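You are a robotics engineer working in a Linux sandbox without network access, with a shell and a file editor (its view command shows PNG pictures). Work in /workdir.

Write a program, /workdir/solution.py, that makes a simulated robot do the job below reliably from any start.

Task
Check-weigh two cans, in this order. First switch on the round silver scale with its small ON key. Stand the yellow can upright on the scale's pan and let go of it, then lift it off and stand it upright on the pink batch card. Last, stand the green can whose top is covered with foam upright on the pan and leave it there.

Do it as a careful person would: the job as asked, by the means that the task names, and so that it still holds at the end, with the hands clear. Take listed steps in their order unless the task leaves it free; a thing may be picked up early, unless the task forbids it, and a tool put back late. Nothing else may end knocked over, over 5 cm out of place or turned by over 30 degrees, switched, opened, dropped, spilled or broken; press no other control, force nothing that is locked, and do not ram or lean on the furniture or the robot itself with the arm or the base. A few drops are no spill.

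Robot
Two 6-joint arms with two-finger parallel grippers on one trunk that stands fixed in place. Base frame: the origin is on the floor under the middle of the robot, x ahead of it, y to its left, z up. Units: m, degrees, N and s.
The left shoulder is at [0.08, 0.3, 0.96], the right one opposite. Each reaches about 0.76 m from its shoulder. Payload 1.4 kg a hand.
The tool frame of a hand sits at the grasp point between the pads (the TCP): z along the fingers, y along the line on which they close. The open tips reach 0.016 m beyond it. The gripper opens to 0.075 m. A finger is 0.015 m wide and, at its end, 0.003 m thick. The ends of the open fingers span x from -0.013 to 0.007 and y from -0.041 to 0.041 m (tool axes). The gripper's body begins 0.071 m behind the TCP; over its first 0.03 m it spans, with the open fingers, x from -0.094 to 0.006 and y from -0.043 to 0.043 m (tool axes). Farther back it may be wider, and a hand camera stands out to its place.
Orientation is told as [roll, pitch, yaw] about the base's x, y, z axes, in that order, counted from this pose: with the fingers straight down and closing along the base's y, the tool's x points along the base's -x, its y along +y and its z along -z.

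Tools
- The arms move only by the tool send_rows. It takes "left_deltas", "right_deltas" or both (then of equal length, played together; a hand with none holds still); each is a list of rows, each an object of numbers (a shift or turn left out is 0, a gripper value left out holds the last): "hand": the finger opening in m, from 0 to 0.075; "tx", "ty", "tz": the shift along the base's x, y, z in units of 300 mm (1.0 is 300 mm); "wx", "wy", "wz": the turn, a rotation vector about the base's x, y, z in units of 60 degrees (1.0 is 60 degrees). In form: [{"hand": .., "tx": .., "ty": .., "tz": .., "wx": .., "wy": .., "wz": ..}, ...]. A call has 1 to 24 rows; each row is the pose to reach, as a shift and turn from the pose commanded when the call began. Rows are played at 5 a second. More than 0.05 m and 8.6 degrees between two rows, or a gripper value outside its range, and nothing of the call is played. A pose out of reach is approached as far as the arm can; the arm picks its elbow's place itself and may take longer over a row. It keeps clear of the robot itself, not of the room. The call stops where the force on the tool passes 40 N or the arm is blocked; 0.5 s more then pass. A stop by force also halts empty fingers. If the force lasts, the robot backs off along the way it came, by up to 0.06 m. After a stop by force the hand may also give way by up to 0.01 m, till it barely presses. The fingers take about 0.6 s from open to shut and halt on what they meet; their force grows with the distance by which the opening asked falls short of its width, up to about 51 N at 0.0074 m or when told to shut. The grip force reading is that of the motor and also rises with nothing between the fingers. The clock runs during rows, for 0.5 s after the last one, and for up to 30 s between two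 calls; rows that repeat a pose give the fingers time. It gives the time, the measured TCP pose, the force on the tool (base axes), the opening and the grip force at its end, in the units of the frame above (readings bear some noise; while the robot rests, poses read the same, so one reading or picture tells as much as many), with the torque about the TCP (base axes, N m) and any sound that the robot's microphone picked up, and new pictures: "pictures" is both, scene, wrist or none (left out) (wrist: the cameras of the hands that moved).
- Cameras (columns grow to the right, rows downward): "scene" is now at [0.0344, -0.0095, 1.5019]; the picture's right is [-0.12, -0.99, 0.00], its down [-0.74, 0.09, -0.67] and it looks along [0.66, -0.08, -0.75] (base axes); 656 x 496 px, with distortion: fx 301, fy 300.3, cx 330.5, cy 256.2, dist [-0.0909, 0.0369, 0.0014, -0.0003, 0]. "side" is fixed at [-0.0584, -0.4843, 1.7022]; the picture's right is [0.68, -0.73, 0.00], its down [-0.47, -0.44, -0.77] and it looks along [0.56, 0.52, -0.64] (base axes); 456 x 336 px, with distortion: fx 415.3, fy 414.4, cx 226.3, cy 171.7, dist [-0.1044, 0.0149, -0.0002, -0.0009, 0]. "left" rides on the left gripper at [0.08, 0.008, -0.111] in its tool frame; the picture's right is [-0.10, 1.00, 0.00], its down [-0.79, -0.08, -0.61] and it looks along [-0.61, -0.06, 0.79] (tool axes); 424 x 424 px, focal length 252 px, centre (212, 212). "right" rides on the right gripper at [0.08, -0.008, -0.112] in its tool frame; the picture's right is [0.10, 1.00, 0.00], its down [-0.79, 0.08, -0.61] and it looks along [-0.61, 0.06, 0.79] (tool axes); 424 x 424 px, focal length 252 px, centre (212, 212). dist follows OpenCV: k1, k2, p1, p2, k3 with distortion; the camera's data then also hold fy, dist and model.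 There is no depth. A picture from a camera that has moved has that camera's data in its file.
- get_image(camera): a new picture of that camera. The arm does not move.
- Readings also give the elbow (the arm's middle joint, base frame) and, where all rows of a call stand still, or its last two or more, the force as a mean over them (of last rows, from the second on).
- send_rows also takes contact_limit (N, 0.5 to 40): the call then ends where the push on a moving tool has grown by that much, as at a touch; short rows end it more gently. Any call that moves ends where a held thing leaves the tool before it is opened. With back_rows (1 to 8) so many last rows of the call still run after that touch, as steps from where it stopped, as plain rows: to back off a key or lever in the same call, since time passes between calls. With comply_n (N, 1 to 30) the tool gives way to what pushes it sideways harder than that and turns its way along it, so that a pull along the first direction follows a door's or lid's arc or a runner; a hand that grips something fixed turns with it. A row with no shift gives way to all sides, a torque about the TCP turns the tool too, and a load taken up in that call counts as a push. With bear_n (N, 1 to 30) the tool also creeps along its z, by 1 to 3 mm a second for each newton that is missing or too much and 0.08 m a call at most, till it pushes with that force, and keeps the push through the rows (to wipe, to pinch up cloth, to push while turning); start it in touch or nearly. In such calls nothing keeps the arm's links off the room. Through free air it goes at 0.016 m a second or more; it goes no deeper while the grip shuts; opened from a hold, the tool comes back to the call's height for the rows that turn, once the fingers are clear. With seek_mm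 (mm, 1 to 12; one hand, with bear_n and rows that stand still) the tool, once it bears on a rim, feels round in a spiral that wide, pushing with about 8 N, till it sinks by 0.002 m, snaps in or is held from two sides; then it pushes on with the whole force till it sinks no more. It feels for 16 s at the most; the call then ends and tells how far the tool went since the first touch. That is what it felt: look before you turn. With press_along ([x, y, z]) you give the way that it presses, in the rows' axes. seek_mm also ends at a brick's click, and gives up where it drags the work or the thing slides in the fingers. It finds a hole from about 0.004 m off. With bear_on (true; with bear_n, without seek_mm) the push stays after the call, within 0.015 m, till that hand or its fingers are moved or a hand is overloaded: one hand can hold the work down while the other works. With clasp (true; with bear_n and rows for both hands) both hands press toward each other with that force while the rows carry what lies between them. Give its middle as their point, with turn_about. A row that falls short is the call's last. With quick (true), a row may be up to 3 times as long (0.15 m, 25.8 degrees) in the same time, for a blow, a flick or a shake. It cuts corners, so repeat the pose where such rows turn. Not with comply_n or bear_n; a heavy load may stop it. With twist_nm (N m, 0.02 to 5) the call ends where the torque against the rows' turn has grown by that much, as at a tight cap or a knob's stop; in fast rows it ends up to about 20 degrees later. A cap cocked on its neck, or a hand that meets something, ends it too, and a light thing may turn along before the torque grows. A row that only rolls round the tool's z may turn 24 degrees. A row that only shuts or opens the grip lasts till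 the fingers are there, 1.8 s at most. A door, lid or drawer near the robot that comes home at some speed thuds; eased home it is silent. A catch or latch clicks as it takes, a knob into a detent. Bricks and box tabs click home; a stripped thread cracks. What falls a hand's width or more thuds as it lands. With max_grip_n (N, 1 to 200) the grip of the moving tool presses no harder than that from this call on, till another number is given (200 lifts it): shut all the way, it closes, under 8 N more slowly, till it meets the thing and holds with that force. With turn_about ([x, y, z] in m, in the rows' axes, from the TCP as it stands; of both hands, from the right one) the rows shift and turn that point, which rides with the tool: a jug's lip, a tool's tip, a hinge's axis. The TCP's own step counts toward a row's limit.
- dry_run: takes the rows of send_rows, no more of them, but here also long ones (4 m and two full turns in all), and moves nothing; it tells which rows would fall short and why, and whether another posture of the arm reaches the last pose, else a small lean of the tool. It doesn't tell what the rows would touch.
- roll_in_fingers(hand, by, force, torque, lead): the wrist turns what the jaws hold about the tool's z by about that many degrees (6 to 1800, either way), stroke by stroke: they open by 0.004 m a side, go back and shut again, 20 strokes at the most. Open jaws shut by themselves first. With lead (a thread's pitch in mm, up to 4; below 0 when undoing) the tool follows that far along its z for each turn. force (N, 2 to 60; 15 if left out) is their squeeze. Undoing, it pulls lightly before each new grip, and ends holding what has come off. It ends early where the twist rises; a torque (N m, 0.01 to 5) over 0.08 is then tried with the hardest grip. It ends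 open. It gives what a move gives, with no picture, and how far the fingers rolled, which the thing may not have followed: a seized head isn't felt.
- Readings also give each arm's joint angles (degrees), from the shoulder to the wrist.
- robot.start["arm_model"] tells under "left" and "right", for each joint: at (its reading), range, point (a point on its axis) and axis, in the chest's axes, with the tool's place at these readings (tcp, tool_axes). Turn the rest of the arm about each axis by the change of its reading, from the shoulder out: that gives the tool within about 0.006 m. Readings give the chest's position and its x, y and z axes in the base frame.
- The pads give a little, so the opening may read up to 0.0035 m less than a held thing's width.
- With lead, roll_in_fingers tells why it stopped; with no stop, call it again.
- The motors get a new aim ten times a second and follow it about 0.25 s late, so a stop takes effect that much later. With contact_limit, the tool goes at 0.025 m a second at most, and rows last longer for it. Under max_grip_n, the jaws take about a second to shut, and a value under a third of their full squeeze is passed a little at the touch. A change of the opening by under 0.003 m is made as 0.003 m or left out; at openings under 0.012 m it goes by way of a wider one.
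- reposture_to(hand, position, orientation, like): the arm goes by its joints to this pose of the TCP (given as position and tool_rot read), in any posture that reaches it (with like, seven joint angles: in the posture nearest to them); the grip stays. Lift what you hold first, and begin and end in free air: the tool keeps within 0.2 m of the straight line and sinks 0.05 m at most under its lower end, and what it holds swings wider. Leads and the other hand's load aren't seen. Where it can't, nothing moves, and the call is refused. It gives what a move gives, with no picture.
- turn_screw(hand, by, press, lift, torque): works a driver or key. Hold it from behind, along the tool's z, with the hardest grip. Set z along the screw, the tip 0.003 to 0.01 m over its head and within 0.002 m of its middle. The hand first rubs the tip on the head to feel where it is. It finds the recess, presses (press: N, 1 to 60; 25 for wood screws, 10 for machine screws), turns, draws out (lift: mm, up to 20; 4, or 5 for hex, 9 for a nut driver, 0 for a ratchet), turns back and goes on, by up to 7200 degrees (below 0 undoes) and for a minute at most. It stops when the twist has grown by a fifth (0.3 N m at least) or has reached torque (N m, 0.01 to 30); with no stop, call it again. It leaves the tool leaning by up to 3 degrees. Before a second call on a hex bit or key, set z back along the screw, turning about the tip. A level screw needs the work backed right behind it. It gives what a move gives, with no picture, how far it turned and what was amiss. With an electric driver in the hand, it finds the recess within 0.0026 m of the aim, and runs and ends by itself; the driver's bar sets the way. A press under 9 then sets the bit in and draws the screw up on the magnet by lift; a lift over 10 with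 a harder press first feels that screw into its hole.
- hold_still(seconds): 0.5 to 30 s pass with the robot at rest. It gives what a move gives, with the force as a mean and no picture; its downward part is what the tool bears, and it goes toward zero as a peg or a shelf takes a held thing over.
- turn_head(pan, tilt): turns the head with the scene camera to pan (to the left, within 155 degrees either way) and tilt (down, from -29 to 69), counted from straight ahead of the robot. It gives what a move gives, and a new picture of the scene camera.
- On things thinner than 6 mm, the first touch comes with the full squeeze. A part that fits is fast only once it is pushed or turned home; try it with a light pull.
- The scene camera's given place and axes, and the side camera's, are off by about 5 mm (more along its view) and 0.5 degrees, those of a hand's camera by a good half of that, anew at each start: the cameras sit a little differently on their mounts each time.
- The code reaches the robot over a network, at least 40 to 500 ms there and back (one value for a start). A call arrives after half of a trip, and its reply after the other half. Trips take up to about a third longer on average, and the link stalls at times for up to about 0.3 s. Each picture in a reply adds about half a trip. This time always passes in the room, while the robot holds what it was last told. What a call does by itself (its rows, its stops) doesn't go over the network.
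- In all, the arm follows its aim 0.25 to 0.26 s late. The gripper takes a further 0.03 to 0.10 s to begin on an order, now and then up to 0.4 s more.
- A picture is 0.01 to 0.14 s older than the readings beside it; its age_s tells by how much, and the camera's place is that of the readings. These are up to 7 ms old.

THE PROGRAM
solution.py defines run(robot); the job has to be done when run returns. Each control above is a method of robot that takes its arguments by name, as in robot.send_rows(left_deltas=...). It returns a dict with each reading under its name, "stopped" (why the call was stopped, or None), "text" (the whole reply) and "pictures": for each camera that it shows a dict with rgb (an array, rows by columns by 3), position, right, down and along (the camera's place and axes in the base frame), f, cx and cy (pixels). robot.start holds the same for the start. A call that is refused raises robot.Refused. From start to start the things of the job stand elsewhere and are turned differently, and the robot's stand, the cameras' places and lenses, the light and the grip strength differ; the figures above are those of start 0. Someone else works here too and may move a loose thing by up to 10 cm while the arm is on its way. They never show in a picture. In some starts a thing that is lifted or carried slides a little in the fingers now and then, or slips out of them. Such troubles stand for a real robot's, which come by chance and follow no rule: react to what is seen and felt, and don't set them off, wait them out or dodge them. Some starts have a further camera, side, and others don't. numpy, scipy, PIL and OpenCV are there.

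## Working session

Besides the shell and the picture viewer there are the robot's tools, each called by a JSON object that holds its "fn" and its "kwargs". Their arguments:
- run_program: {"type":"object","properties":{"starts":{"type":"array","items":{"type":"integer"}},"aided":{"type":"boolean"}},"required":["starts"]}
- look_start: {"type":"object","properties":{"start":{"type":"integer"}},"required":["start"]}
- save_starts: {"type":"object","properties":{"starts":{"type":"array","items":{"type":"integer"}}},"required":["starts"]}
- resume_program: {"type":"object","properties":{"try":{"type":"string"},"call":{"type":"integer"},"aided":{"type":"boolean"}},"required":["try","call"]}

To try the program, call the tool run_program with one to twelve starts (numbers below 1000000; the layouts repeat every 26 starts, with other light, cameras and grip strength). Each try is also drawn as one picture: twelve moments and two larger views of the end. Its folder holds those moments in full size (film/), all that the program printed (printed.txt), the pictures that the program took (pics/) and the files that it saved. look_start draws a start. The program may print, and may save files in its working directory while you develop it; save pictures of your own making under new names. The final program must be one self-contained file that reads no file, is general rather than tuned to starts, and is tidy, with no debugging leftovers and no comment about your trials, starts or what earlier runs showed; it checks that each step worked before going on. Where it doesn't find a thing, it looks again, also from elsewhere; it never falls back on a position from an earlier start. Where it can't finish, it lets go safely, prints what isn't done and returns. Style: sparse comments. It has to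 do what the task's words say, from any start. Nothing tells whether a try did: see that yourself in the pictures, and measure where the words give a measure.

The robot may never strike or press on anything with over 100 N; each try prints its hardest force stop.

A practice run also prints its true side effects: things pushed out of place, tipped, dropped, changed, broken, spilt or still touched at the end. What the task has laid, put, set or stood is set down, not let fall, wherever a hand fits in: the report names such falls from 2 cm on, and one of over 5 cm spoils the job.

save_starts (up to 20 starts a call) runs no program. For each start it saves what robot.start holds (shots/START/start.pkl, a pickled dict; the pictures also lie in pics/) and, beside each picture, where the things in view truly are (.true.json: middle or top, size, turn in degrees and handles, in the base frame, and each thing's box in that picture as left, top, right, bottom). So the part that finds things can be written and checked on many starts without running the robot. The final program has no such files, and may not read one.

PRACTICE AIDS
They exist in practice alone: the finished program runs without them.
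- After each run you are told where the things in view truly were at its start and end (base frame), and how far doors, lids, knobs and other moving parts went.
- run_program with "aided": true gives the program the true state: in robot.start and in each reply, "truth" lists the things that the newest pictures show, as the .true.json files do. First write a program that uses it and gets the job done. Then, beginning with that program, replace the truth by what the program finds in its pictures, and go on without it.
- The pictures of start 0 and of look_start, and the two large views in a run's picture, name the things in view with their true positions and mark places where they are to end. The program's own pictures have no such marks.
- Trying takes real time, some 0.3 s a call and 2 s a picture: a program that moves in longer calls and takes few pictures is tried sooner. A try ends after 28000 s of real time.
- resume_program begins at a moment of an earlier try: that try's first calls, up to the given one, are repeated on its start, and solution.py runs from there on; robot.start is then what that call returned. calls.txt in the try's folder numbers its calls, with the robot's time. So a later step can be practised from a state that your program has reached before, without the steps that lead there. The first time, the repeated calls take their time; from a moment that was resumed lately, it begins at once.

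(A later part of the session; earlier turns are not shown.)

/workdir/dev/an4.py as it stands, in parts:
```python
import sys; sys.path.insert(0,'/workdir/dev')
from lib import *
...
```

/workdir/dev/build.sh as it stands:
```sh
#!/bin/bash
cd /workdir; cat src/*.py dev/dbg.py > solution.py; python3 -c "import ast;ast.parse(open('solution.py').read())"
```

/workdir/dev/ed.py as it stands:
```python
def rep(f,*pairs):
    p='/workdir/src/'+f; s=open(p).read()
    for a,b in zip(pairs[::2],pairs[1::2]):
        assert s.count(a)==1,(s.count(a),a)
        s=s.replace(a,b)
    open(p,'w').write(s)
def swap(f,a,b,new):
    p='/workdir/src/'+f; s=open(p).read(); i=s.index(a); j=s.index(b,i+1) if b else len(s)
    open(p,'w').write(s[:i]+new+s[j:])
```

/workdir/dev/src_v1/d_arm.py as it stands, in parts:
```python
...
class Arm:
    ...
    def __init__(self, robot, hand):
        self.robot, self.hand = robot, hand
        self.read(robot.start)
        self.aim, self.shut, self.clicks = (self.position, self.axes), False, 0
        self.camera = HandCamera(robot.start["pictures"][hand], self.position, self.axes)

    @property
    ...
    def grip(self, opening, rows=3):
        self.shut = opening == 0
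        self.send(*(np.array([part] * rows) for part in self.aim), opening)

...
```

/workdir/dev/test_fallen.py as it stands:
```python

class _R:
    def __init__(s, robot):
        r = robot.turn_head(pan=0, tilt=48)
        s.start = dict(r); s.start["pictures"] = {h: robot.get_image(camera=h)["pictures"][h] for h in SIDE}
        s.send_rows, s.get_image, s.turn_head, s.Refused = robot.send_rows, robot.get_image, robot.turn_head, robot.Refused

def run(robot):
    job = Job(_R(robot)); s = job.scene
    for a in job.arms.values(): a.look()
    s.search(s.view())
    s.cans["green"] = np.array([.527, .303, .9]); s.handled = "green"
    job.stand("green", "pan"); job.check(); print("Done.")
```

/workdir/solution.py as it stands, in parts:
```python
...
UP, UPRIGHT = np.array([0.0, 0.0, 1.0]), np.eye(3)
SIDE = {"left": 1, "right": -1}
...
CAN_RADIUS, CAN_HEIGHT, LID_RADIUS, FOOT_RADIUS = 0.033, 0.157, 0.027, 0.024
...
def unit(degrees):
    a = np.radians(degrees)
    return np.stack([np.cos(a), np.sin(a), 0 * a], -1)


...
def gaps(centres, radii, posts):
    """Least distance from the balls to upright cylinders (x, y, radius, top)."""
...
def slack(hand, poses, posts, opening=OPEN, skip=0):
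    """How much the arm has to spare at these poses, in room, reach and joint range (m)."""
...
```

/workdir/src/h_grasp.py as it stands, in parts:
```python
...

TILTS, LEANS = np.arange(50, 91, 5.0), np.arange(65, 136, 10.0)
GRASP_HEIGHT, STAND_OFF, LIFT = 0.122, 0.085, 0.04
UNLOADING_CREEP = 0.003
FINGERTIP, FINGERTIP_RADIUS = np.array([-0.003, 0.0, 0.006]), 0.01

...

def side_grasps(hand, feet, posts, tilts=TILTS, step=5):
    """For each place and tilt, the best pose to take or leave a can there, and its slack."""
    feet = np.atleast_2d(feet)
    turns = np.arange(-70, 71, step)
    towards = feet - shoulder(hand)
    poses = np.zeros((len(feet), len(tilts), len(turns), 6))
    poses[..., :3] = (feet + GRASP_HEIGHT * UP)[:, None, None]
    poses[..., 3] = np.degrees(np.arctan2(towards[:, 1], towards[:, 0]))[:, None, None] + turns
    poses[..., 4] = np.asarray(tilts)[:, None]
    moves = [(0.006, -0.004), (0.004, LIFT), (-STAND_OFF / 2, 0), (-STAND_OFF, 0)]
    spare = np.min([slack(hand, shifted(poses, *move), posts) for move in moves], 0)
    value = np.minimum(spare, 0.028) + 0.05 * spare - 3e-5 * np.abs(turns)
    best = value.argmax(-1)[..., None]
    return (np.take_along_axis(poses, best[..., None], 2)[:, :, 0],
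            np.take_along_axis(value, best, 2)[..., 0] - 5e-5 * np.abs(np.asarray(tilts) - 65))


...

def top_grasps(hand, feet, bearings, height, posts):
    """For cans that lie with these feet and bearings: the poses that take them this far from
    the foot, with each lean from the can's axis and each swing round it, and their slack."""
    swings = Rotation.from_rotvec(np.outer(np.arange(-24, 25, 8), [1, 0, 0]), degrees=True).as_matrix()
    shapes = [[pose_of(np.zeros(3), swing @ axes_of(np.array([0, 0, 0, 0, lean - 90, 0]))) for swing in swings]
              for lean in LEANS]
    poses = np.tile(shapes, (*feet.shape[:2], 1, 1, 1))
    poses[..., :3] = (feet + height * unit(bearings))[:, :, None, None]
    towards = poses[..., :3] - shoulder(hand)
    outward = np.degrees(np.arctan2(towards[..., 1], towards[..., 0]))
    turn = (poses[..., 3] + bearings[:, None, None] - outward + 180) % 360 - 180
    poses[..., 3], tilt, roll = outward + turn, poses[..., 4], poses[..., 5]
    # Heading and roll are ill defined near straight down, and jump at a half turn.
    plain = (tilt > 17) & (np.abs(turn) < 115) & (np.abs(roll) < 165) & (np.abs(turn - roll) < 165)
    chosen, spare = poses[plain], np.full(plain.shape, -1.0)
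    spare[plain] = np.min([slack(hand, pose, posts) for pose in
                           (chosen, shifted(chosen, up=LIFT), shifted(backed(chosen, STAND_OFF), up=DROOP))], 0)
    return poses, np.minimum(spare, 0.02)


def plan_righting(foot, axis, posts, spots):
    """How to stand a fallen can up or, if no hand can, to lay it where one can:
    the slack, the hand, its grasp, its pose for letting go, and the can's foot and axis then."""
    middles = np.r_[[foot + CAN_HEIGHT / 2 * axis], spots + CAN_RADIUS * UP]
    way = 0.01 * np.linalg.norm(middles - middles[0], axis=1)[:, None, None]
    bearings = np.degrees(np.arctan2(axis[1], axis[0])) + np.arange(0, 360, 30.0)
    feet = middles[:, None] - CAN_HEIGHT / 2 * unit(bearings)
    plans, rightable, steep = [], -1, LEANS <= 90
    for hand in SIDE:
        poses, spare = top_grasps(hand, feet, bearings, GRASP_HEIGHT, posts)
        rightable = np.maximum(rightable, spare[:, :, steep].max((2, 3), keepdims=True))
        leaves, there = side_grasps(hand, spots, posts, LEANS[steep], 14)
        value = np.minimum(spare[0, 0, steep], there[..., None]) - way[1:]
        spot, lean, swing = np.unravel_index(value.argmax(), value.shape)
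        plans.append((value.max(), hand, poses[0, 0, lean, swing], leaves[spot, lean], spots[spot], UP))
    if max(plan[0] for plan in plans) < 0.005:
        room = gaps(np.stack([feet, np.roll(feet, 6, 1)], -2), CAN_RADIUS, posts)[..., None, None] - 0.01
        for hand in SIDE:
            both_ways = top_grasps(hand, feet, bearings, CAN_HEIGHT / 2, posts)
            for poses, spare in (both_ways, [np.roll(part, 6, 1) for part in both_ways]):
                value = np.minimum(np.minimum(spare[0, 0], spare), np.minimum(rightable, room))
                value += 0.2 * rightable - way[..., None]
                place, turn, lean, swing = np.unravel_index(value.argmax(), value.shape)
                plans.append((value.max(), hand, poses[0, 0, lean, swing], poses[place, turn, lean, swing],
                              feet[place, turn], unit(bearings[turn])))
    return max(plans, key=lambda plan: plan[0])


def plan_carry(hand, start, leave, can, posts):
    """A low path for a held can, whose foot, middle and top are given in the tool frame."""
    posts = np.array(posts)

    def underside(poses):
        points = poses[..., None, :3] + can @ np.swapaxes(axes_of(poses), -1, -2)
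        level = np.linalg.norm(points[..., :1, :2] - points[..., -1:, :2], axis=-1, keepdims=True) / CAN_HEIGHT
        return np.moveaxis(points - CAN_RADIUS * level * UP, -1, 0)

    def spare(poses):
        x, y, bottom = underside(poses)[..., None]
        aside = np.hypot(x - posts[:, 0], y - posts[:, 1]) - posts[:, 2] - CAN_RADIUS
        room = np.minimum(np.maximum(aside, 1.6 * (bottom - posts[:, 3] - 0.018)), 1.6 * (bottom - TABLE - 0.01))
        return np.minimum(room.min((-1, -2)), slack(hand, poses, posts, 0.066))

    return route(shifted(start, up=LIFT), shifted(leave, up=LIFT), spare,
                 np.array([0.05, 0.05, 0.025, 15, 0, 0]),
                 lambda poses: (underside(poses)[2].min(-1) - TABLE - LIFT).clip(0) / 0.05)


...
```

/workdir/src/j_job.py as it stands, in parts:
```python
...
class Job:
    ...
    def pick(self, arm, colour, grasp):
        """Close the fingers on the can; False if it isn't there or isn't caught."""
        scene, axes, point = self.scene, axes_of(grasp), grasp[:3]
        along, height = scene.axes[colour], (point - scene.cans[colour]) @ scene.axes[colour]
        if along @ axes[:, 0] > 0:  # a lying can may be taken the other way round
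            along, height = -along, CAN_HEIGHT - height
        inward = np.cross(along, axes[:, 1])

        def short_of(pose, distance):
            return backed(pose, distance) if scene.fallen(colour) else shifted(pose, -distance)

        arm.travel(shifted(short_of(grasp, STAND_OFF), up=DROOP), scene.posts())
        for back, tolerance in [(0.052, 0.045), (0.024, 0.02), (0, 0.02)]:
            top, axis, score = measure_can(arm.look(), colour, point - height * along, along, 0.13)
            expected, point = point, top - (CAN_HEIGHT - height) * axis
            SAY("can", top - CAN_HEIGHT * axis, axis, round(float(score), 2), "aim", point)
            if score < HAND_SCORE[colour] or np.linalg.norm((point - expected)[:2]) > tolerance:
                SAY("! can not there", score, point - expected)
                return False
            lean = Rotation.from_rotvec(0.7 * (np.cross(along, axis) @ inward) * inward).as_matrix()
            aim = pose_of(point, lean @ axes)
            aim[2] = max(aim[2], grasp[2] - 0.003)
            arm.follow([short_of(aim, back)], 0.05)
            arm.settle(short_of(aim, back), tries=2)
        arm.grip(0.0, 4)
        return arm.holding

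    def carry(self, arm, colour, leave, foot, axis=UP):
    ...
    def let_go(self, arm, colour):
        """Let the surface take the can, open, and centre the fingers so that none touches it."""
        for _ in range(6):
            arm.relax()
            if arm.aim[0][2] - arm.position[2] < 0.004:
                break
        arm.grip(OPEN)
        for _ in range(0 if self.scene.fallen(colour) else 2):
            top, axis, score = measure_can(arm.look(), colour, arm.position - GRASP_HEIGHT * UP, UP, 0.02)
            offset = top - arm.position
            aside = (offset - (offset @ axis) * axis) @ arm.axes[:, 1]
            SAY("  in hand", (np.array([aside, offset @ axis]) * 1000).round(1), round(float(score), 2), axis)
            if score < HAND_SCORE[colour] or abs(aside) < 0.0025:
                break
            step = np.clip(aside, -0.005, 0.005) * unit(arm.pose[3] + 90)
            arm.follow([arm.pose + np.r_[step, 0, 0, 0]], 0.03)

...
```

```bash
cd /workdir && grep -v -e "^  card" -e "see yellow" runs/024_start25/log.txt | cut -c1-220 | sed -n '1,75p'; grep -E "^==|^!|foamy" runs/024_start25/log.txt | cut -c1-140 | sed -n '12,40p'
```

```text
   pic 0 left pilsn [691, 60, 981] 0; scale [652, -113, 934] None; batch [697, 60, 901] 0; foamy [594, 249, 933] 90
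   pic 1 right 
   pic 2 scene 
  see green None 0.0
search scale [  0.6642  -0.1147 -49.1212] 0.7045 row [[0.502, -0.164], [0.494, -0.232]]
   pic 3 scene 
  see green None 0.0
  fallen [0.5432 0.3034 0.933 ] [ 0.784  -0.6208  0.    ] 0.6221 0.0
== right green left [ 0.6047  0.2546  0.933   2.7242 34.1109 46.4924] [  0.532    0.2703   0.933  -57.2758  34.1109  46.4924] [0.5434 0.348  0.933 ] [-0.1456 -0.9893  0.    ] 0.0121
left travel [ 0.557  0.252  1.023  2.724 34.111 46.492] least 0.024 2
   [273l20] 556 254 1027 3 34 47 | res 1 -2 -4 -1 0 0 | F -4 2 -3 w74.8  
   pic 4 left 
can [0.5335 0.2971 0.927 ] [ 0.7799 -0.6206  0.0815] 0.69 aim [0.5947 0.2484 0.9334]
   [277l8] 566 246 981 3 35 46 | res 1 -1 -8 0 0 0 | F 1 2 2 w74.8  
   [278l2] 566 246 976 3 35 46 | res 0 -1 -8 0 0 0 | F 0 1 2 w74.8  
   pic 5 left 
can [0.5338 0.3012 0.9265] [ 0.7602 -0.645   0.0773] 0.64 aim [0.5935 0.2505 0.9326]
   [281l5] 578 250 951 4 34 47 | res 2 -1 -6 -1 0 -1 | F -5 2 -1 w74.8  
   [282l2] 580 250 951 3 34 47 | res 2 -1 -5 -1 0 -1 | F -2 0 1 w74.8  
   pic 6 left foamy [597, 252, 933] 90
can [0.5349 0.3057 0.9277] [ 0.7687 -0.635   0.0764] 0.58 aim [0.5952 0.2559 0.9337]
   [285l4] 595 254 935 2 34 46 | res 3 1 -5 0 0 0 | F -1 0 1 w74.8  
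   [287l4] 595 254 935 3 34 46 | res 2 1 -6 -1 0 -1 | F 3 0 3 w65.8  
carry [[0.595, 0.254, 0.975, 2.54, 34.183, 46.164], [0.532, 0.27, 0.975, -57.276, 34.111, 46.492]] 0.0476
   stroke [ 2  2 15  3  2] [ 35.  41. 363.  49.  29.]
   [297l24] 534 270 936 -56 34 48 | res -2 0 -5 -1 0 -1 | F -5 0 -1 w65.8  
HOP {'hand': 'left', 'held': [0.5953, 0.2543, 0.9347, 2.5398556033939252, 34.18273636000875, 46.164061054521135], 'foot': [0.5432051695542988, 0.3033580054985295, 0.933], 'leave': [0.5320000000000003, 0.27031969370307785
   [298l2] 534 270 936 -56 35 48 | res 0 0 0 0 0 0 | F 0 -1 0 w65.8  
   [301l3] 535 270 936 -56 35 48 | res 0 1 0 0 0 0 | F 0 -1 0 w75.1  
   [304l14] 506 312 1017 -57 34 47 | res 1 0 8 1 1 1 | F 0 -1 -2 w75.1  
left travel [ 0.24  0.46  1.15 35.   50.    0.  ] least 0.022 2
   [309l18] 372 386 1089 -11 42 23 | res -1 1 0 1 0 0 | F 3 1 2 w75.1  
   [313l17] 241 461 1149 35 50 0 | res -1 -1 1 0 0 0 | F 1 -2 -4 w75.1  
   pic 7 scene foamy [535, 265, 933] 90
  see green None 0.0
  fallen [0.5579 0.3503 0.933 ] [-0.1593 -0.9872  0.    ] 0.6801 0.0
! miss inf 0
== right green left [  0.5384   0.2299   0.933   35.025   21.7967 132.0697] [ 0.532   0.2703  1.022  -3.5981 75.      0.    ] [0.532  0.2703 0.9   ] [0. 0. 1.] 0.0127
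left travel [  0.513   0.212   1.032  35.025  21.797 132.07 ] least 0.025 2
   [319l18] 375 336 1091 35 36 66 | res 1 0 0 0 0 0 | F 1 1 0 w75.1  
   [324l18] 511 215 1036 35 22 132 | res 1 -3 -4 0 -1 1 | F -6 3 -3 w75.1  
   pic 8 left 
can [0.5451 0.3412 0.9271] [-0.1429 -0.9897  0.0092] 0.73 aim [0.5277 0.2205 0.9283]
   [328l9] 513 209 972 37 21 134 | res 0 -2 3 -2 0 -2 | F 5 -2 1 w75.1  
   [329l2] 512 209 975 37 21 133 | res 0 -2 5 -3 0 -3 | F 8 -4 1 w75.1  
   pic 9 left 
can [0.5433 0.3415 0.9278] [-0.1372 -0.9905 -0.0046] 0.78 aim [0.5266 0.2206 0.9272]
   [332l5] 519 212 957 34 22 130 | res 0 1 0 -1 0 -1 | F 4 -2 2 w75.1  
   [333l2] 519 215 956 34 22 130 | res 0 1 -3 0 0 -1 | F 2 -1 2 w75.1  
   pic 10 left 
can [0.5434 0.3441 0.9281] [-0.1363 -0.9907 -0.0031] 0.79 aim [0.5267 0.2232 0.9278]
   [336l5] 526 223 935 34 22 130 | res 1 1 -8 1 -1 1 | F -1 -1 0 w75.1  
   [338l2] 525 224 927 36 21 132 | res 2 1 -4 0 0 0 | F -3 0 0 w75.1  
   [340l4] 526 223 928 36 21 133 | res 2 1 -4 0 0 0 | F -1 -1 0 w64.7  
carry [[0.526, 0.223, 0.968, 36.247, 21.269, 132.552], [0.515, 0.243, 0.979, 25.943, 34.701, 99.414], [0.527, 0.263, 1.017, 19.7, 48.134, 66.276], [0.535, 0.263, 1.079, 3.769, 61.567, 33.138], [0.532, 0.27, 1.056, -3.598
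   stroke [1 1 4 5 4 5 2 2] [ 25.  45. 170. 196. 193. 203.  52.  52.]
   [355l24] 534 270 1025 -4 77 0 | res -2 1 -13 0 -2 0 | F -1 -1 3 w64.7  
HOP {'hand': 'left', 'held': [0.5255, 0.2232, 0.9275, 36.24660833166517, 21.268517912728317, 132.55236152298139], 'foot': [0.5578505514928548, 0.3503388589664861, 0.933], 'leave': [0.5320000000000003, 0.2703196937030778,
   [356l3] 534 270 1026 -4 77 0 | res 0 0 -1 0 0 0 | F 1 0 -2 w64.7  
   [358l3] 534 270 1026 -4 77 0 | res 0 0 -1 0 0 0 | F 1 0 1 w74.8  
   pic 11 left foamy [512, 272, 933] 90
  in hand [ 0.6 14.7] 0.07 [0.0578 0.0173 0.9982]
   [362l14] 462 274 1082 -4 77 0 | res -2 1 -4 0 0 0 | F 2 0 0 w74.8  
left travel [ 0.24  0.46  1.15 35.   50.    0.  ] least 0.031 2
   [366l14] 240 460 1150 35 50 0 | res 1 0 0 0 0 0 | F 1 0 -2 w74.8  
   pic 12 scene 
  see green None 0.0
  fallen [0.6052 0.2734 0.933 ] [-0.9995  0.0307  0.    ] 0.6971 0.0
! miss inf 0
== right green left [  0.5267   0.2758   0.933  -18.3784  26.1702 -18.3944] [  0.5267   0.2758   0.933   41.6216  26.1702 -18.3944] [0.568  0.3425 0.933 ] [-0.5264 -0.8503  0.    ] 0.0216
left travel [  0.491   0.288   1.029 -18.378  26.17  -18.394] least 0.025 2
   [372l15] 489 290 1032 -18 26 -18 | res 2 -2 -3 -1 0 0 | F -5 -1 -2 w74.8  
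   pic 13 left 
can [0.4346 0.2664 0.933 ] [0.9969 0.0165 0.0769] 0.75 aim [0.5129 0.2677 0.939 ]
   [376l8] 492 272 983 -19 25 -20 | res 1 0 0 1 0 1 | F -1 0 0 w74.8  
== right green left [  0.5309   0.2716   0.933  -19.4075  26.1702 -18.3944] [  0.5309   0.2716   0.933   40.5925  26.1702 -18.3944] [0.5734 
   pic 20 scene foamy [514, 264, 933] 90
! miss inf 0
== right green left [  0.5281   0.2684   0.933  -19.6914  26.1702 -18.3944] [  0.5281   0.2684   0.933   40.3086  26.1702 -18.3944] [0.5709 
   pic 24 scene foamy [528, 271, 933] 90
! miss inf 0
== right green left [  0.5115   0.2391   0.933   36.0756  26.1702 161.6056] [ 0.532   0.2703  1.022  -3.5981 65.      0.    ] [0.532  0.2703
   pic 28 left foamy [516, 269, 933] 90
! miss inf 0
== right green left [  0.5091   0.2727   0.933  -15.3324  26.1702 -18.3944] [  0.5091   0.2727   0.933   44.6676  26.1702 -18.3944] [0.5468 
   pic 33 scene foamy [503, 274, 933] 90
! miss inf 0
== right green left [  0.4882   0.2403   0.933   41.7324  26.1702 161.6056] [ 0.532   0.2703  1.022  -3.5981 65.      0.    ] [0.532  0.2703
   pic 37 left foamy [517, 267, 933] 90
! miss inf 0
== right green left [  0.5315   0.2719   0.933  -16.6138  26.1702 -18.3944] [  0.5315   0.2719   0.933   43.3862  26.1702 -18.3944] [0.5708 
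   pic 42 scene foamy [534, 269, 933] 90
! miss inf 0
== right green left [  0.518    0.235    0.933   40.5388  26.1702 161.6056] [ 0.532   0.2703  1.022  -3.5981 65.      0.    ] [0.532  0.2703
   pic 46 left foamy [521, 271, 933] 90
! miss inf 0
== right green left [  0.5055   0.2767   0.933  -17.7508  26.1702 -18.3944] [  0.5055   0.2767   0.933   42.2492  26.1702 -18.3944] [0.546  
   pic 51 scene foamy [499, 282, 933] 90
! miss inf 0
== right green left [  0.4828   0.2496   0.933   38.831   26.1702 161.6056] [ 0.532   0.2703  1.022  -3.5981 65.      0.    ] [0.532  0.2703
   pic 55 left foamy [509, 273, 933] 90
! miss inf 0
```

```bash
cd /workdir/dev && cat > /tmp/e.py <<'E'
import sys; sys.path.insert(0,'/workdir/dev')
from ed import *
rep('h_grasp.py','np.arange(65, 136, 10.0)','np.arange(55, 136, 10.0)',
'GRASP_HEIGHT, STAND_OFF, LIFT = 0.122, 0.085, 0.04\n','GRASP_HEIGHT, STAND_OFF, LIFT = 0.122, 0.085, 0.04\nBALANCED = 0.088  # taken farther from its middle, a level can pivots in the fingers\n',
'def side_grasps(hand, feet, posts, tilts=TILTS, step=5):','def side_grasps(hand, feet, posts, tilts=TILTS, step=5, height=GRASP_HEIGHT):',
'(feet + GRASP_HEIGHT * UP)[:, None, None]','(feet + height * UP)[:, None, None]',
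'''def top_grasps(hand, feet, bearings, height, posts):
    """For cans that lie with these feet and bearings: the poses that take them this far from
    the foot, with each lean from the can's axis and each swing round it, and their slack."""''',
'''def top_grasps(hand, feet, bearings, posts):
    """For cans that lie with these feet and bearings: the poses that take them with each lean
    from the can's axis and each swing round it, and their slack."""''',
'(feet + height * unit(bearings))','(feet + BALANCED * unit(bearings))')
swap('h_grasp.py','    plans, rightable, steep','def plan_carry','''    room = gaps(np.stack([feet, np.roll(feet, 6, 1)], -2), CAN_RADIUS, posts)[..., None, None] - 0.01
    grasps, steep = {hand: top_grasps(hand, feet, bearings, posts) for hand in SIDE}, LEANS <= 75
    rightable = np.max([spare[:, :, steep].max((2, 3), keepdims=True) for _, spare in grasps.values()], 0)
    standing, laying = [], []
    for hand, (poses, spare) in grasps.items():
        leaves, there = side_grasps(hand, spots, posts, LEANS[steep], 14, BALANCED)
        value = np.minimum(spare[0, 0, steep], there[..., None]) - way[1:]
        spot, lean, swing = np.unravel_index(value.argmax(), value.shape)
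        standing.append((value.max(), hand, poses[0, 0, lean, swing], leaves[spot, lean], spots[spot], UP))
        for _ in range(2):
            poses, spare = np.roll(poses, 6, 1), np.roll(spare, 6, 1)  # the hand turned end for end
            value = np.minimum(np.minimum(spare[0, 0], spare), np.minimum(rightable, room))
            value += 0.2 * rightable - way[..., None]
            place, turn, lean, swing = np.unravel_index(value.argmax(), value.shape)
            laying.append((value.max(), hand, poses[0, 0, lean, swing], poses[place, turn, lean, swing],
                           feet[place, turn], unit(bearings[turn])))
    direct = max(plan[0] for plan in standing) > 0.005
    return max(standing if direct else standing + laying, key=lambda plan: plan[0])


''')
rep('j_job.py','''        arm.grip(0.0, 4)
''','''        arm.grip(0.0, 4)
        arm.above_foot = height
''','arm.position - GRASP_HEIGHT * UP, UP, 0.02)','arm.position - arm.above_foot * UP, UP, 0.02)')
rep('d_arm.py','''        self.aim, self.shut, self.clicks = (self.position, self.axes), False, 0
''','''        self.aim, self.shut, self.clicks = (self.position, self.axes), False, 0
        self.above_foot = GRASP_HEIGHT  # of the can that it took last
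''')
E
python3 /tmp/e.py; time python3 u4.py | cut -c1-170; cd ..; dev/build.sh; cat dev/test_fallen.py >> solution.py
```

```text
[10 55 80]
0 y [0.4  0.06] -83: | lay r v21 c26 [105, 46, 11]->[-15, 46, 11] | up r v18 c39 [-6, 26, -162]->[26, 65, 0] 2.0s
0 y [0.39 0.11] 113: | up l v12 c13 [-46, 38, -153]->[9, 55, 0] 1.1s
0 g [0.52 0.21] 149: | lay l v22 c48 [-31, 25, 0]->[-61, 25, 0] | up l v18 c35 [-45, 26, -162]->[-10, 65, 0] 1.4s
0 g [0.54 0.22] 83: | up l v8 c39 [-41, 28, -120]->[-2, 75, 0] 1.2s
0 g [0.52 0.21] 157: | lay l v22 c32 [-7, 26, 18]->[-67, 26, 18] | up l v18 c32 [-67, 26, -162]->[-11, 65, 0] 1.6s
1 y [ 0.46 -0.01] 4: | lay l v21 c18 [-4, 46, -11]->[-94, 46, -11] | up r v18 c32 [78, 26, 162]->[8, 65, 0] 2.0s
2 y [0.51 0.1 ] -86: none -0.012 0.4s
6 g [0.66 0.2 ] -61: none -0.015 0.5s
8 g [0.5 0.2] -22: | lay l v14 c-14 [-11, 36, 14]->[-71, 36, 14] 1.2s
12 y [0.39 0.08] -112: | up l v7 c-12 [12, 28, 120]->[-39, 75, 0] 1.0s
20 y [0.68 0.16] -79: none -0.011 0.5s
21 y [0.6  0.18] 38: none -0.025 0.4s
21 y [0.6  0.18] 47: none -0.032 0.5s
21 g [0.61 0.26] -28: none -0.004 0.5s
22 y [0.51 0.11] 55: none -0.014 0.4s
25 y [0.64 0.15] -102: none -0.004 0.6s
real	1m51.815s
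user	3m15.353s
sys	0m18.488s
```

{"fn": "resume_program", "kwargs": {"try": "020_start25", "call": 97, "aided": true}}

```text
start 25: the program ran to its end; ended at 442 s after 71 calls; force stops 0; side effects: none; picture: runs/025_start25/film.png
truly, at the start (base frame, m): pilsner can middle [0.641, 0.173, 0.978], turned -10.0 degrees; scale pan top [0.652, -0.113, 0.934], turned -90.0 degrees; batch card middle [0.697, 0.06, 0.901], turned 0.0 degrees; foamy dark ale can middle [0.513, 0.315, 0.978], turned -58.0 degrees; dark ale can middle [0.486, -0.229, 0.978], turned 5.0 degrees; dark ale can middle [0.498, -0.3, 0.978], turned 38.0 degrees; dark ale can middle [0.492, -0.159, 0.978], turned 125.0 degrees; can tab middle [0.478, -0.221, 1.054], turned to -0.0 degrees (shut 0.0, open 85.0); dark ale can middle [0.5, -0.379, 0.979], turned 26.0 degrees; can tab middle [0.49, -0.306, 1.054], turned to -0.0 degrees (shut 0.0, open 85.0); can tab middle [0.5, -0.167, 1.054], turned to -0.0 degrees (shut 0.0, open 85.0); can tab middle [0.49, -0.382, 1.054], turned to -0.0 degrees (shut 0.0, open 85.0); dark ale can middle [0.501, -0.456, 0.979], turned -74.0 degrees; can tab middle [0.508, -0.448, 1.054], turned to -0.0 degrees (shut 0.0, open 85.0); dark ale can middle [0.5, -0.523, 0.979], turned 172.0 degrees; can tab middle [0.491, -0.527, 1.054], turned to -0.0 degrees (shut 0.0, open 85.0)
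truly, at the end (base frame, m): pilsner can middle [0.691, 0.06, 0.981], turned 23.0 degrees; scale pan top [0.652, -0.113, 0.934], turned -90.0 degrees; batch card middle [0.697, 0.06, 0.901], turned 0.0 degrees; foamy dark ale can middle [0.646, -0.124, 1.012], turned -14.0 degrees; can tab middle [0.491, -0.527, 1.054], turned to -0.0 degrees (shut 0.0, open 85.0); can tab middle [0.49, -0.382, 1.054], turned to -0.0 degrees (shut 0.0, open 85.0); can tab middle [0.508, -0.448, 1.054], turned to -0.0 degrees (shut 0.0, open 85.0); can tab middle [0.508, -0.597, 1.054], turned to -0.0 degrees (shut 0.0, open 85.0); can tab middle [0.49, -0.306, 1.054], turned to -0.0 degrees (shut 0.0, open 85.0); dark ale can middle [0.501, -0.456, 0.979], turned -74.0 degrees; dark ale can middle [0.5, -0.523, 0.979], turned 172.0 degrees; can tab middle [0.504, -0.645, 1.054], turned to -0.0 degrees (shut 0.0, open 85.0); dark ale can middle [0.5, -0.379, 0.979], turned 26.0 degrees; dark ale can middle [0.501, -0.589, 0.979], turned -98.0 degrees; near outfeed clamp knob middle [0.402, -0.74, 1.007], turned to 0.0 degrees (shut 0.0, open 180.0); can tab middle [0.478, -0.221, 1.054], turned to -0.0 degrees (shut 0.0, open 85.0)
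truly, parts that move: can tab turns from 0 (shut) to 85 (open) degrees: -0 at the start, -0 to -0 on the way, -0 at the end; can tab turns from 0 (shut) to 85 (open) degrees: -0 at the start, -0 to -0 on the way, -0 at the end; can tab turns from 0 (shut) to 85 (open) degrees: -0 at the start, -0 to -0 on the way, -0 at the end; can tab turns from 0 (shut) to 85 (open) degrees: -0 at the start, -0 to -0 on the way, -0 at the end; can tab turns from 0 (shut) to 85 (open) degrees: -0 at the start, -0 to -0 on the way, -0 at the end; can tab turns from 0 (shut) to 85 (open) degrees: -0 at the start, -0 to -0 on the way, -0 at the end; can tab turns from 0 (shut) to 85 (open) degrees: -0 at the start, -0 to -0 on the way, -0 at the end; can tab turns from 0 (shut) to 85 (open) degrees: -0 at the start, -0 to -0 on the way, -0 at the end
Done.
```

```bash
cd /workdir; dev/build.sh; grep -E "^==|^!|foamy|in hand|fallen|see green|stroke|l24" runs/025_start25/log.txt | cut -c1-170
```

```text
   pic 0 left pilsn [691, 60, 981] 0; scale [652, -113, 934] None; batch [697, 60, 901] 0; foamy [594, 249, 933] 90
  see green None 0.0
  see green None 0.0
  fallen [0.5429 0.3037 0.933 ] [ 0.7838 -0.621   0.    ] 0.6203 0.0
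== right green left [ 0.6118  0.249   0.933  -7.8032 29.4017 34.1568] [  0.5306   0.2057   0.933  -67.8032  29.4017  34.1568] [0.5435 0.2928 0.933 ] [-0.1459 -0.9893  0. 
   stroke [ 2  2 16  2  2] [ 33.  38. 362.  45.  28.]
   [299l24] 530 206 934 -68 29 34 | res 1 0 -4 0 0 0 | F 3 -1 2 w65.5  
   pic 7 scene foamy [523, 207, 933] 90
  see green None 0.0
  fallen [0.5481 0.2908 0.933 ] [-0.1754 -0.9845  0.    ] 0.6796 0.0
! miss inf 0
== right green left [  0.5327   0.2041   0.933   34.0855  21.7967 132.0697] [  0.532    0.2151   0.988  -10.195   75.       0.    ] [0.532  0.2151 0.9   ] [0. 0. 1.] 0.01
   stroke [1 1 4 5 4 5 2 2] [ 25.  44. 175. 196. 195. 206.  52.  52.]
   [355l24] 533 214 990 -10 76 0 | res -1 1 -8 0 -1 0 | F 1 -1 2 w65.0  
   pic 11 left foamy [541, 216, 978] 0
  in hand [ 3.  68.5] 0.54 [-0.044   0.0574  0.9974]
  in hand [ 1.3 69. ] 0.57 [-0.0459  0.0529  0.9975]
  see green [0.5561 0.2218 0.9   ] 0.66
  fallen [0.5456 0.2252 0.933 ] [0.941  0.3383 0.    ] 0.598 0.2179
! miss 11.84 0
== move green pan right [ 0.5561  0.2218  1.022  46.4476 85.      0.    ] None 0.0155
   pic 17 scene foamy [541, 216, 979] 0
   stroke [3 2 4 3 4 4 2 2] [ 71.  51. 107.  57. 113. 103.  42.  42.]
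   pic 18 right foamy [645, -124, 1012] 1
  in hand [-5.1 17.6] 0.59 [ 0.0859 -0.0191  0.9961]
   pic 19 right foamy [646, -124, 1012] 0
  in hand [-4.8 15.5] 0.55 [0.1231 0.0086 0.9924]
  see green [ 0.6572 -0.1264  0.934 ] 0.6
  fallen [ 0.7349 -0.1449  0.933 ] [ 0.991  -0.1341  0.    ] 0.6111 0.7923
! miss 0.45 1
  see green [ 0.657  -0.1264  0.934 ] 0.6
  fallen [ 0.7349 -0.1448  0.933 ] [ 0.9911 -0.1332  0.    ] 0.6021 0.8211
  see green [ 0.6546 -0.1214  0.934 ] 0.6
  fallen [ 0.7354 -0.143   0.933 ] [ 0.9889 -0.1483 -0.    ] 0.6119 0.8493
```

View /workdir/runs/025_start25/film.png

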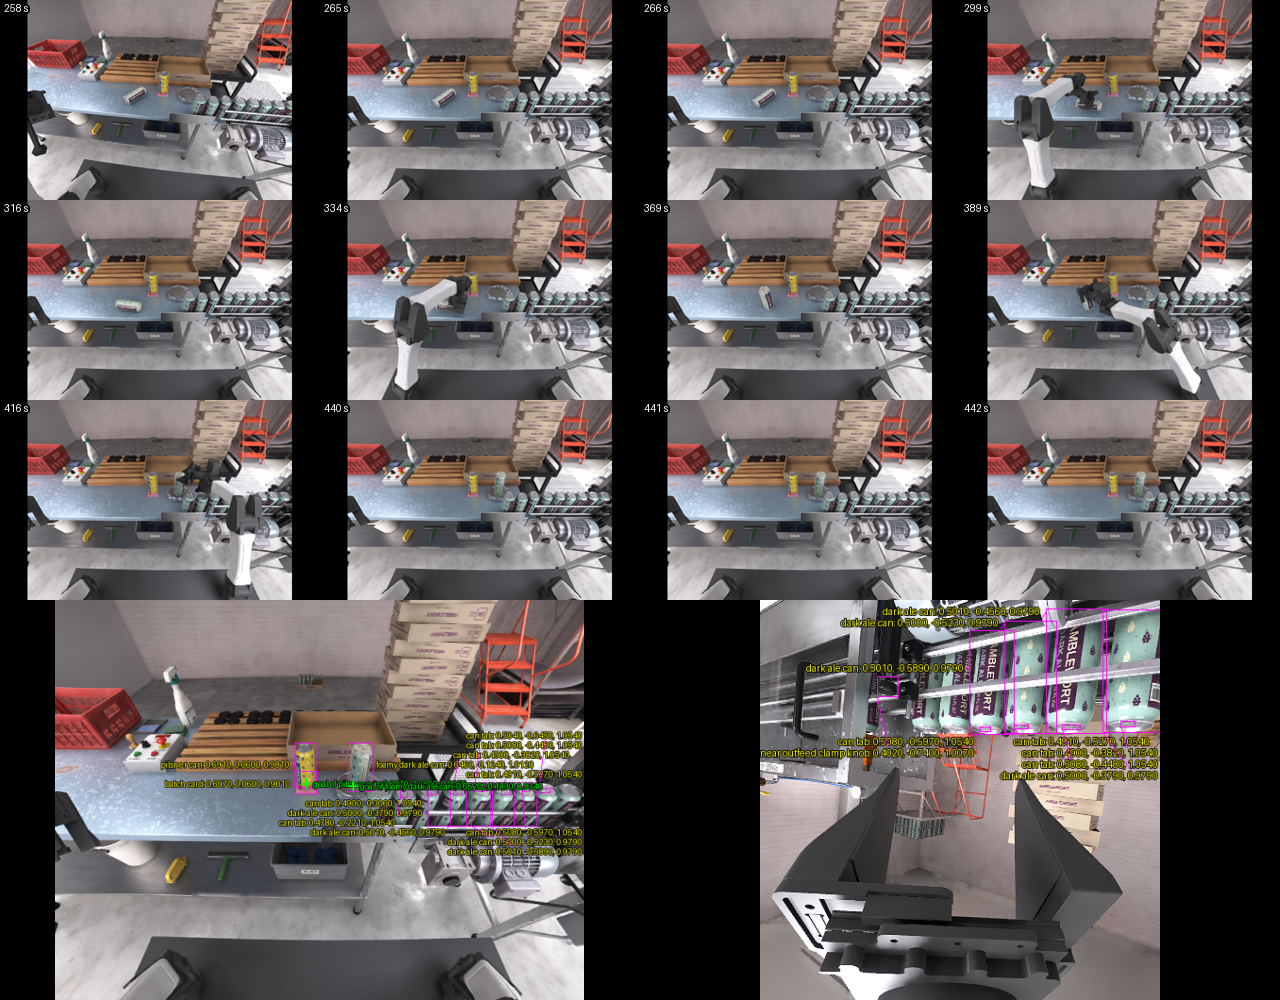

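```bash
cd /workdir && wc -l src/*.py dev/dbg.py && cat dev/build.sh && cat dev/dbg.py && cat src/a_head.py src/b_kin.py src/c_plan.py
```

```text
   44 src/a_head.py
  125 src/b_kin.py
   43 src/c_plan.py
  110 src/d_arm.py
  102 src/e_view.py
  297 src/f_find.py
  103 src/g_hand.py
  172 src/h_grasp.py
  166 src/i_scene.py
  243 src/j_job.py
   26 dev/dbg.py
 1431 total
#!/bin/bash
cd /workdir; cat src/*.py dev/dbg.py > solution.py; python3 -c "import ast;ast.parse(open('solution.py').read())"


import pickle as _pk, time as _tm
np.set_printoptions(precision=4, suppress=True, linewidth=200)
_N=[0]
def SAY(*a):
    with open('log.txt','a') as f: print(*[round(float(x),4) if isinstance(x,(float,np.floating)) else x for x in a],file=f)
def LOG(arm, rows):
    r=arm.reply
    extra=[l for l in r['text'].split('\n') if not l.startswith(('t:','left_','right_','chest','head pan','truth')) and 'joints allow' not in l]
    res=(pose_of(*arm.aim)-arm.pose)*[1e3,1e3,1e3,1,1,1]
    f=lambda v:' '.join('%d'%round(x) for x in v)
    SAY(f"   [{r['t']:.0f}{arm.hand[0]}{len(rows)}]",f(arm.pose*[1e3,1e3,1e3,1,1,1]),'| res',f(res),'| F',f(r[arm.hand+'_force']),'w%.1f'%(arm.opening*1000),'STOP' if r['stopped'] else '',extra or '')
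_T={}
def KEEP(reply, tag, arm=None, arms=None):
    d=dict(reply); d['pictures']={c:dict(p) for c,p in (reply.get('pictures') or {}).items()}
    d['arms']={a.hand:dict(position=a.position,axes=a.axes,opening=a.opening,shift=a.camera.shift) for a in ([arm] if arm else arms.values())}
    _pk.dump(d,open(f'r{_N[0]:03d}_{tag}.pkl','wb'))
    T=[]
    for t in reply.get('truth') or []:
        if t['name'] in ('pilsner can','foamy dark ale can','batch card','scale pan'):
            s=f"{t['name'][:5]} {[round(1000*x) for x in t.get('centre') or t.get('top')]} {t.get('tilt')}"
            if _T.get(t['name'])!=s: T.append(s)
            _T[t['name']]=s
    SAY('   pic',_N[0],tag,'; '.join(T)); _N[0]+=1
    return reply
"""Check-weigh two cans: switch the scale on, weigh the yellow can and stand it on the
batch card, then leave the foam-topped green can on the pan.

The head camera finds the things; the hand cameras guide the last centimetres.
A hand pose is (x, y, z, heading, tilt from straight down, roll), in metres and degrees.
"""
from contextlib import contextmanager, suppress

import cv2
import numpy as np
from scipy import ndimage, optimize
from scipy.spatial.transform import Rotation, Slerp

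UP, UPRIGHT = np.array([0.0, 0.0, 1.0]), np.eye(3)
SIDE = {"left": 1, "right": -1}

TABLE = 0.900
CAN_RADIUS, CAN_HEIGHT, LID_RADIUS, FOOT_RADIUS = 0.033, 0.157, 0.027, 0.024
CARD_SIZE = np.array([0.127, 0.076])
PAN_RADIUS, PAN_HEIGHT = 0.063, 0.034
ON_KEY, KEY_RADIUS = np.array([0.078, -0.0357, 0.025]), 0.0078
DISPLAY, DISPLAY_HALF = np.array([0.0773, 0.0, 0.025]), np.array([0.008, 0.019, 0.0])
BODY, BODY_HALF = np.array([0.022, 0.0, 0.014]), np.array([0.0885, 0.0755, 0.0])
OPEN = 0.075
DROOP = 0.02  # a stretched arm hangs lower than it reads
CAN_WEIGHT, PRESS = 4.8, 6.0


class Failed(Exception):
    """A step could not be done."""


class Stopped(Exception):
    """A move ended early."""


def unit(degrees):
    a = np.radians(degrees)
    return np.stack([np.cos(a), np.sin(a), 0 * a], -1)


def dot(a, b):
    return (a * b).sum(-1)


# ---------------------------------------------------------------- arm geometry

UPPER_ARM, FOREARM, WRIST_LINK = 0.264, np.hypot(0.245, 0.06), 0.074
FOREARM_BEND = np.arctan2(0.06, 0.245)
WRIST_IN_TOOL = np.array([-0.044, 0.0, -0.1663])
JOINT_LOW = np.array([-140, -88, 2, -88, -88, -118])
JOINT_HIGH = np.array([140, 118, 175, 88, 88, 118])
STIFFNESS = np.array([80, 80, 10, 10, 10])  # N m/rad, from the shoulder's pitch outward
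FRICTION = np.array([0.3, 0.3, 0.1, 0, 0])  # as a share of the load on each of these joints


def shoulder(hand):
    return np.array([0.06, 0.3 * SIDE[hand], 0.96])


def axes_of(pose):
    """The tool's axes, as columns."""
    ahead, across = unit(pose[..., 3]), unit(pose[..., 3] + 90)
    tilt, roll = np.radians(pose[..., 4:5]), np.radians(pose[..., 5:6])
    z = np.sin(tilt) * ahead - np.cos(tilt) * UP
    x = np.cross(across, z)
    return np.stack([np.cos(roll) * x + np.sin(roll) * across,
                     np.cos(roll) * across - np.sin(roll) * x, z], -1)


def pose_of(position, axes):
    _, y, z = axes.T
    steep = z[2] < -0.98
    heading = np.degrees(np.arctan2(-y[0], y[1]) if steep else np.arctan2(z[1], z[0]))
    pose = np.r_[position, heading, np.degrees(np.arctan2(z @ unit(heading), -z[2])), 0.0]
    level = axes_of(pose)
    pose[5] = np.degrees(np.arctan2(-y @ level[:, 0], y @ level[:, 1]))
    return pose


class Posture:
    """Where the arm's joints are when its tool has these positions and axes."""

    def __init__(self, hand, position, axes):
        self.position, self.axes = position, axes
        self.wrist = position + axes @ WRIST_IN_TOOL
        offset = self.wrist - shoulder(hand)
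        yaw = np.degrees(np.arctan2(offset[..., 1], offset[..., 0]))
        out, self.across = unit(yaw), unit(yaw + 90)

        def along(angle):
            return np.sin(angle)[..., None] * out + np.cos(angle)[..., None] * UP

        pitch = np.arctan2(dot(axes[..., 2], out), axes[..., 2, 2]) % (2 * np.pi)
        self.back = along(pitch - np.pi / 2)
        self.cuff = self.wrist - WRIST_LINK * along(pitch)
        self.root = shoulder(hand) + 0.02 * out
        r, h = dot(self.cuff - self.root, out), (self.cuff - self.root)[..., 2]
        cosine = (r * r + h * h - UPPER_ARM ** 2 - FOREARM ** 2) / (2 * UPPER_ARM * FOREARM)
        bend = np.arccos(np.clip(cosine, -1, 1))
        lean = np.arctan2(r, h) - np.arctan2(FOREARM * np.sin(bend), UPPER_ARM + FOREARM * np.cos(bend))
        fore = lean + bend + FOREARM_BEND
        self.elbow = self.root + UPPER_ARM * along(lean)
        self.crook = self.elbow + 0.05 * along(fore - np.pi / 2)
        self.spare_reach = UPPER_ARM + FOREARM - np.hypot(r, h)
        self.angles = np.degrees(np.stack([
            np.radians(yaw), lean, bend + FOREARM_BEND, pitch - fore,
            np.arcsin(np.clip(dot(axes[..., 2], self.across), -1, 1)),
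            np.arctan2(dot(axes[..., 1], self.back), -dot(axes[..., 0], self.back))], -1))

    def balls(self, opening, skip=0):
        """Centres and radii of balls that cover the hand and the arm."""
        hand = hand_balls(opening)[skip:]
        links = [self.wrist + 0.07 * self.back, (self.wrist + self.cuff) / 2,
                 *(self.cuff + t * (self.crook - self.cuff) for t in (0, 0.25, 0.5, 0.75)),
                 self.elbow, 0.75 * self.elbow + 0.25 * self.root]
        centres = self.position[..., None, :] + hand[:, :3] @ np.swapaxes(self.axes, -1, -2)
        return (np.concatenate([centres, np.stack(links, -2)], -2),
                np.r_[hand[:, 3], 0.038, 0.036, 0.04, 0.038, 0.04, 0.044, 0.048, 0.04])

    def braced(self, loads):
        """The positions and axes to command so that the soft joints follow this path under
        these loads (N, downward) and the friction that the loads cause."""
        rising = np.zeros((len(loads), 5))
        for i, step in enumerate(np.diff(self.angles[:, 1:], axis=0)):
            rising[i + 1] = (rising[i] - step / 0.4).clip(-1, 1)
        give = (loads[:, None] + np.abs(loads[:, None]) * FRICTION * rising) / STIFFNESS
        joints = [(self.root, self.across), (self.elbow, self.across), (self.cuff, self.across),
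                  (self.wrist, self.back), (self.wrist, self.axes[..., 2])]
        position, axes = self.position, self.axes
        for (point, axis), share in reversed(list(zip(joints, give.T))):
            lever = np.cross(axis, self.position - point)[:, 2]
            turn = Rotation.from_rotvec(axis * (lever * share)[:, None])
            position, axes = point + turn.apply(position - point), turn.as_matrix() @ axes
        return position, axes


def hand_balls(opening):
    """Balls (x, y, z, radius) in the tool frame; the first four cover the fingers' ends."""
    w = opening / 2
    pairs = [(-0.003, w + 0.002, 0.007, 0.010), (-0.006, w + 0.005, -0.015, 0.013),
             (-0.010, w + 0.009, -0.040, 0.017), (-0.010, w + 0.012, -0.066, 0.019),
             (-0.045, w + 0.008, -0.064, 0.022), (-0.077, w + 0.010, -0.074, 0.020),
             (-0.012, 0.026, -0.087, 0.022), (-0.045, 0.026, -0.087, 0.022),
             (-0.076, 0.026, -0.087, 0.022)]
    singles = [(-0.044, 0, -0.115, 0.032), (-0.044, 0, -0.14, 0.032), (-0.044, 0, -0.166, 0.034),
               (0.005, 0, -0.125, 0.011), (0.03, 0, -0.123, 0.011), (0.055, 0, -0.12, 0.011),
               (0.086, 0, -0.119, 0.021)]
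    return np.array([(x, s * y, z, r) for x, y, z, r in pairs for s in (-1, 1)] + singles)


def gaps(centres, radii, posts):
    """Least distance from the balls to upright cylinders (x, y, radius, top)."""
    posts = np.asarray(posts, np.float32)
    c = centres.astype(np.float32)[..., None, :]
    aside = np.hypot(c[..., 0] - posts[:, 0], c[..., 1] - posts[:, 1]) - posts[:, 2]
    above = c[..., 2] - posts[:, 3]
    gap = np.hypot(aside.clip(0), above.clip(0)) + np.maximum(aside, above).clip(None, 0)
    return (gap.min(-1) - radii).min(-1)


def slack(hand, poses, posts, opening=OPEN, skip=0):
    """How much the arm has to spare at these poses, in room, reach and joint range (m)."""
    arm = Posture(hand, poses[..., :3], axes_of(poses))
    centres, radii = arm.balls(opening, skip)
    room = np.minimum(gaps(centres, radii, posts), (centres[..., 2] - radii).min(-1) - TABLE + 0.008)
    joints = np.minimum(arm.angles - JOINT_LOW, JOINT_HIGH - arm.angles).min(-1)
    return np.minimum(room, np.minimum(arm.spare_reach + 0.008, 0.005 * joints))


# ---------------------------------------------------------------- paths

ROOMY = 0.04
PER_DEGREE = np.array([1, 1, 1, 0.0025, 0.0025, 0.002])


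def lengths(path):
    return np.linalg.norm(np.diff(path, axis=-2) * PER_DEGREE, axis=-1)


def subdivide(corners, parts):
    t = np.arange(parts)[:, None] / parts
    legs = corners[..., :-1, None, :] * (1 - t) + corners[..., 1:, None, :] * t
    return np.concatenate([legs.reshape(*corners.shape[:-2], -1, corners.shape[-1]), corners[..., -1:, :]], -2)


def route(start, goal, spare, spread, toll=None):
    """A short path that keeps spare(poses) large, and its least spare away from its ends."""
    ends = spare(np.array([start, goal]))

    def rate(corners, parts=9):
        paths = subdivide(corners, parts)
        room, steps = spare(paths), lengths(paths)
        tight = ((ROOMY - room).clip(0) / 0.012) ** 3 + (toll(paths) if toll else 0)
        cost = (steps * (1 + (tight[:, 1:] + tight[:, :-1]) / 2)).sum(1)
        return cost + 40 * (min(ends.min(), 0.02) - room.min(1)).clip(0), room.min(1)

    rng = np.random.default_rng(0)
    pool = np.linspace(start, goal, 5)[None]
    cost, least = rate(pool)
    if cost[0] < 1.3 * lengths(pool).sum():
        return pool[0, [0, -1]], least[0]
    for count, scale in [(400, 1), (200, 0.6), (150, 0.4), (150, 0.3), (100, 0.2), (100, 0.15),
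                         (100, 0.1), (100, 0.07)]:
        fresh = pool[rng.integers(len(pool), size=count)]
        noise = rng.normal(size=(count, 3, 6)) * rng.integers(2, size=(count, 3, 1))
        fresh[:, 1:-1] += scale * spread * (0.7 * noise + 0.7 * rng.normal(size=(count, 1, 6)))
        pool, cost = np.concatenate([pool, fresh]), np.r_[cost, rate(fresh)[0]]
        best = np.argsort(cost)[:max(3, int(14 * scale))]
        pool, cost = pool[best], cost[best]
    return pool[0], rate(pool[:1], 30)[1][0]
```

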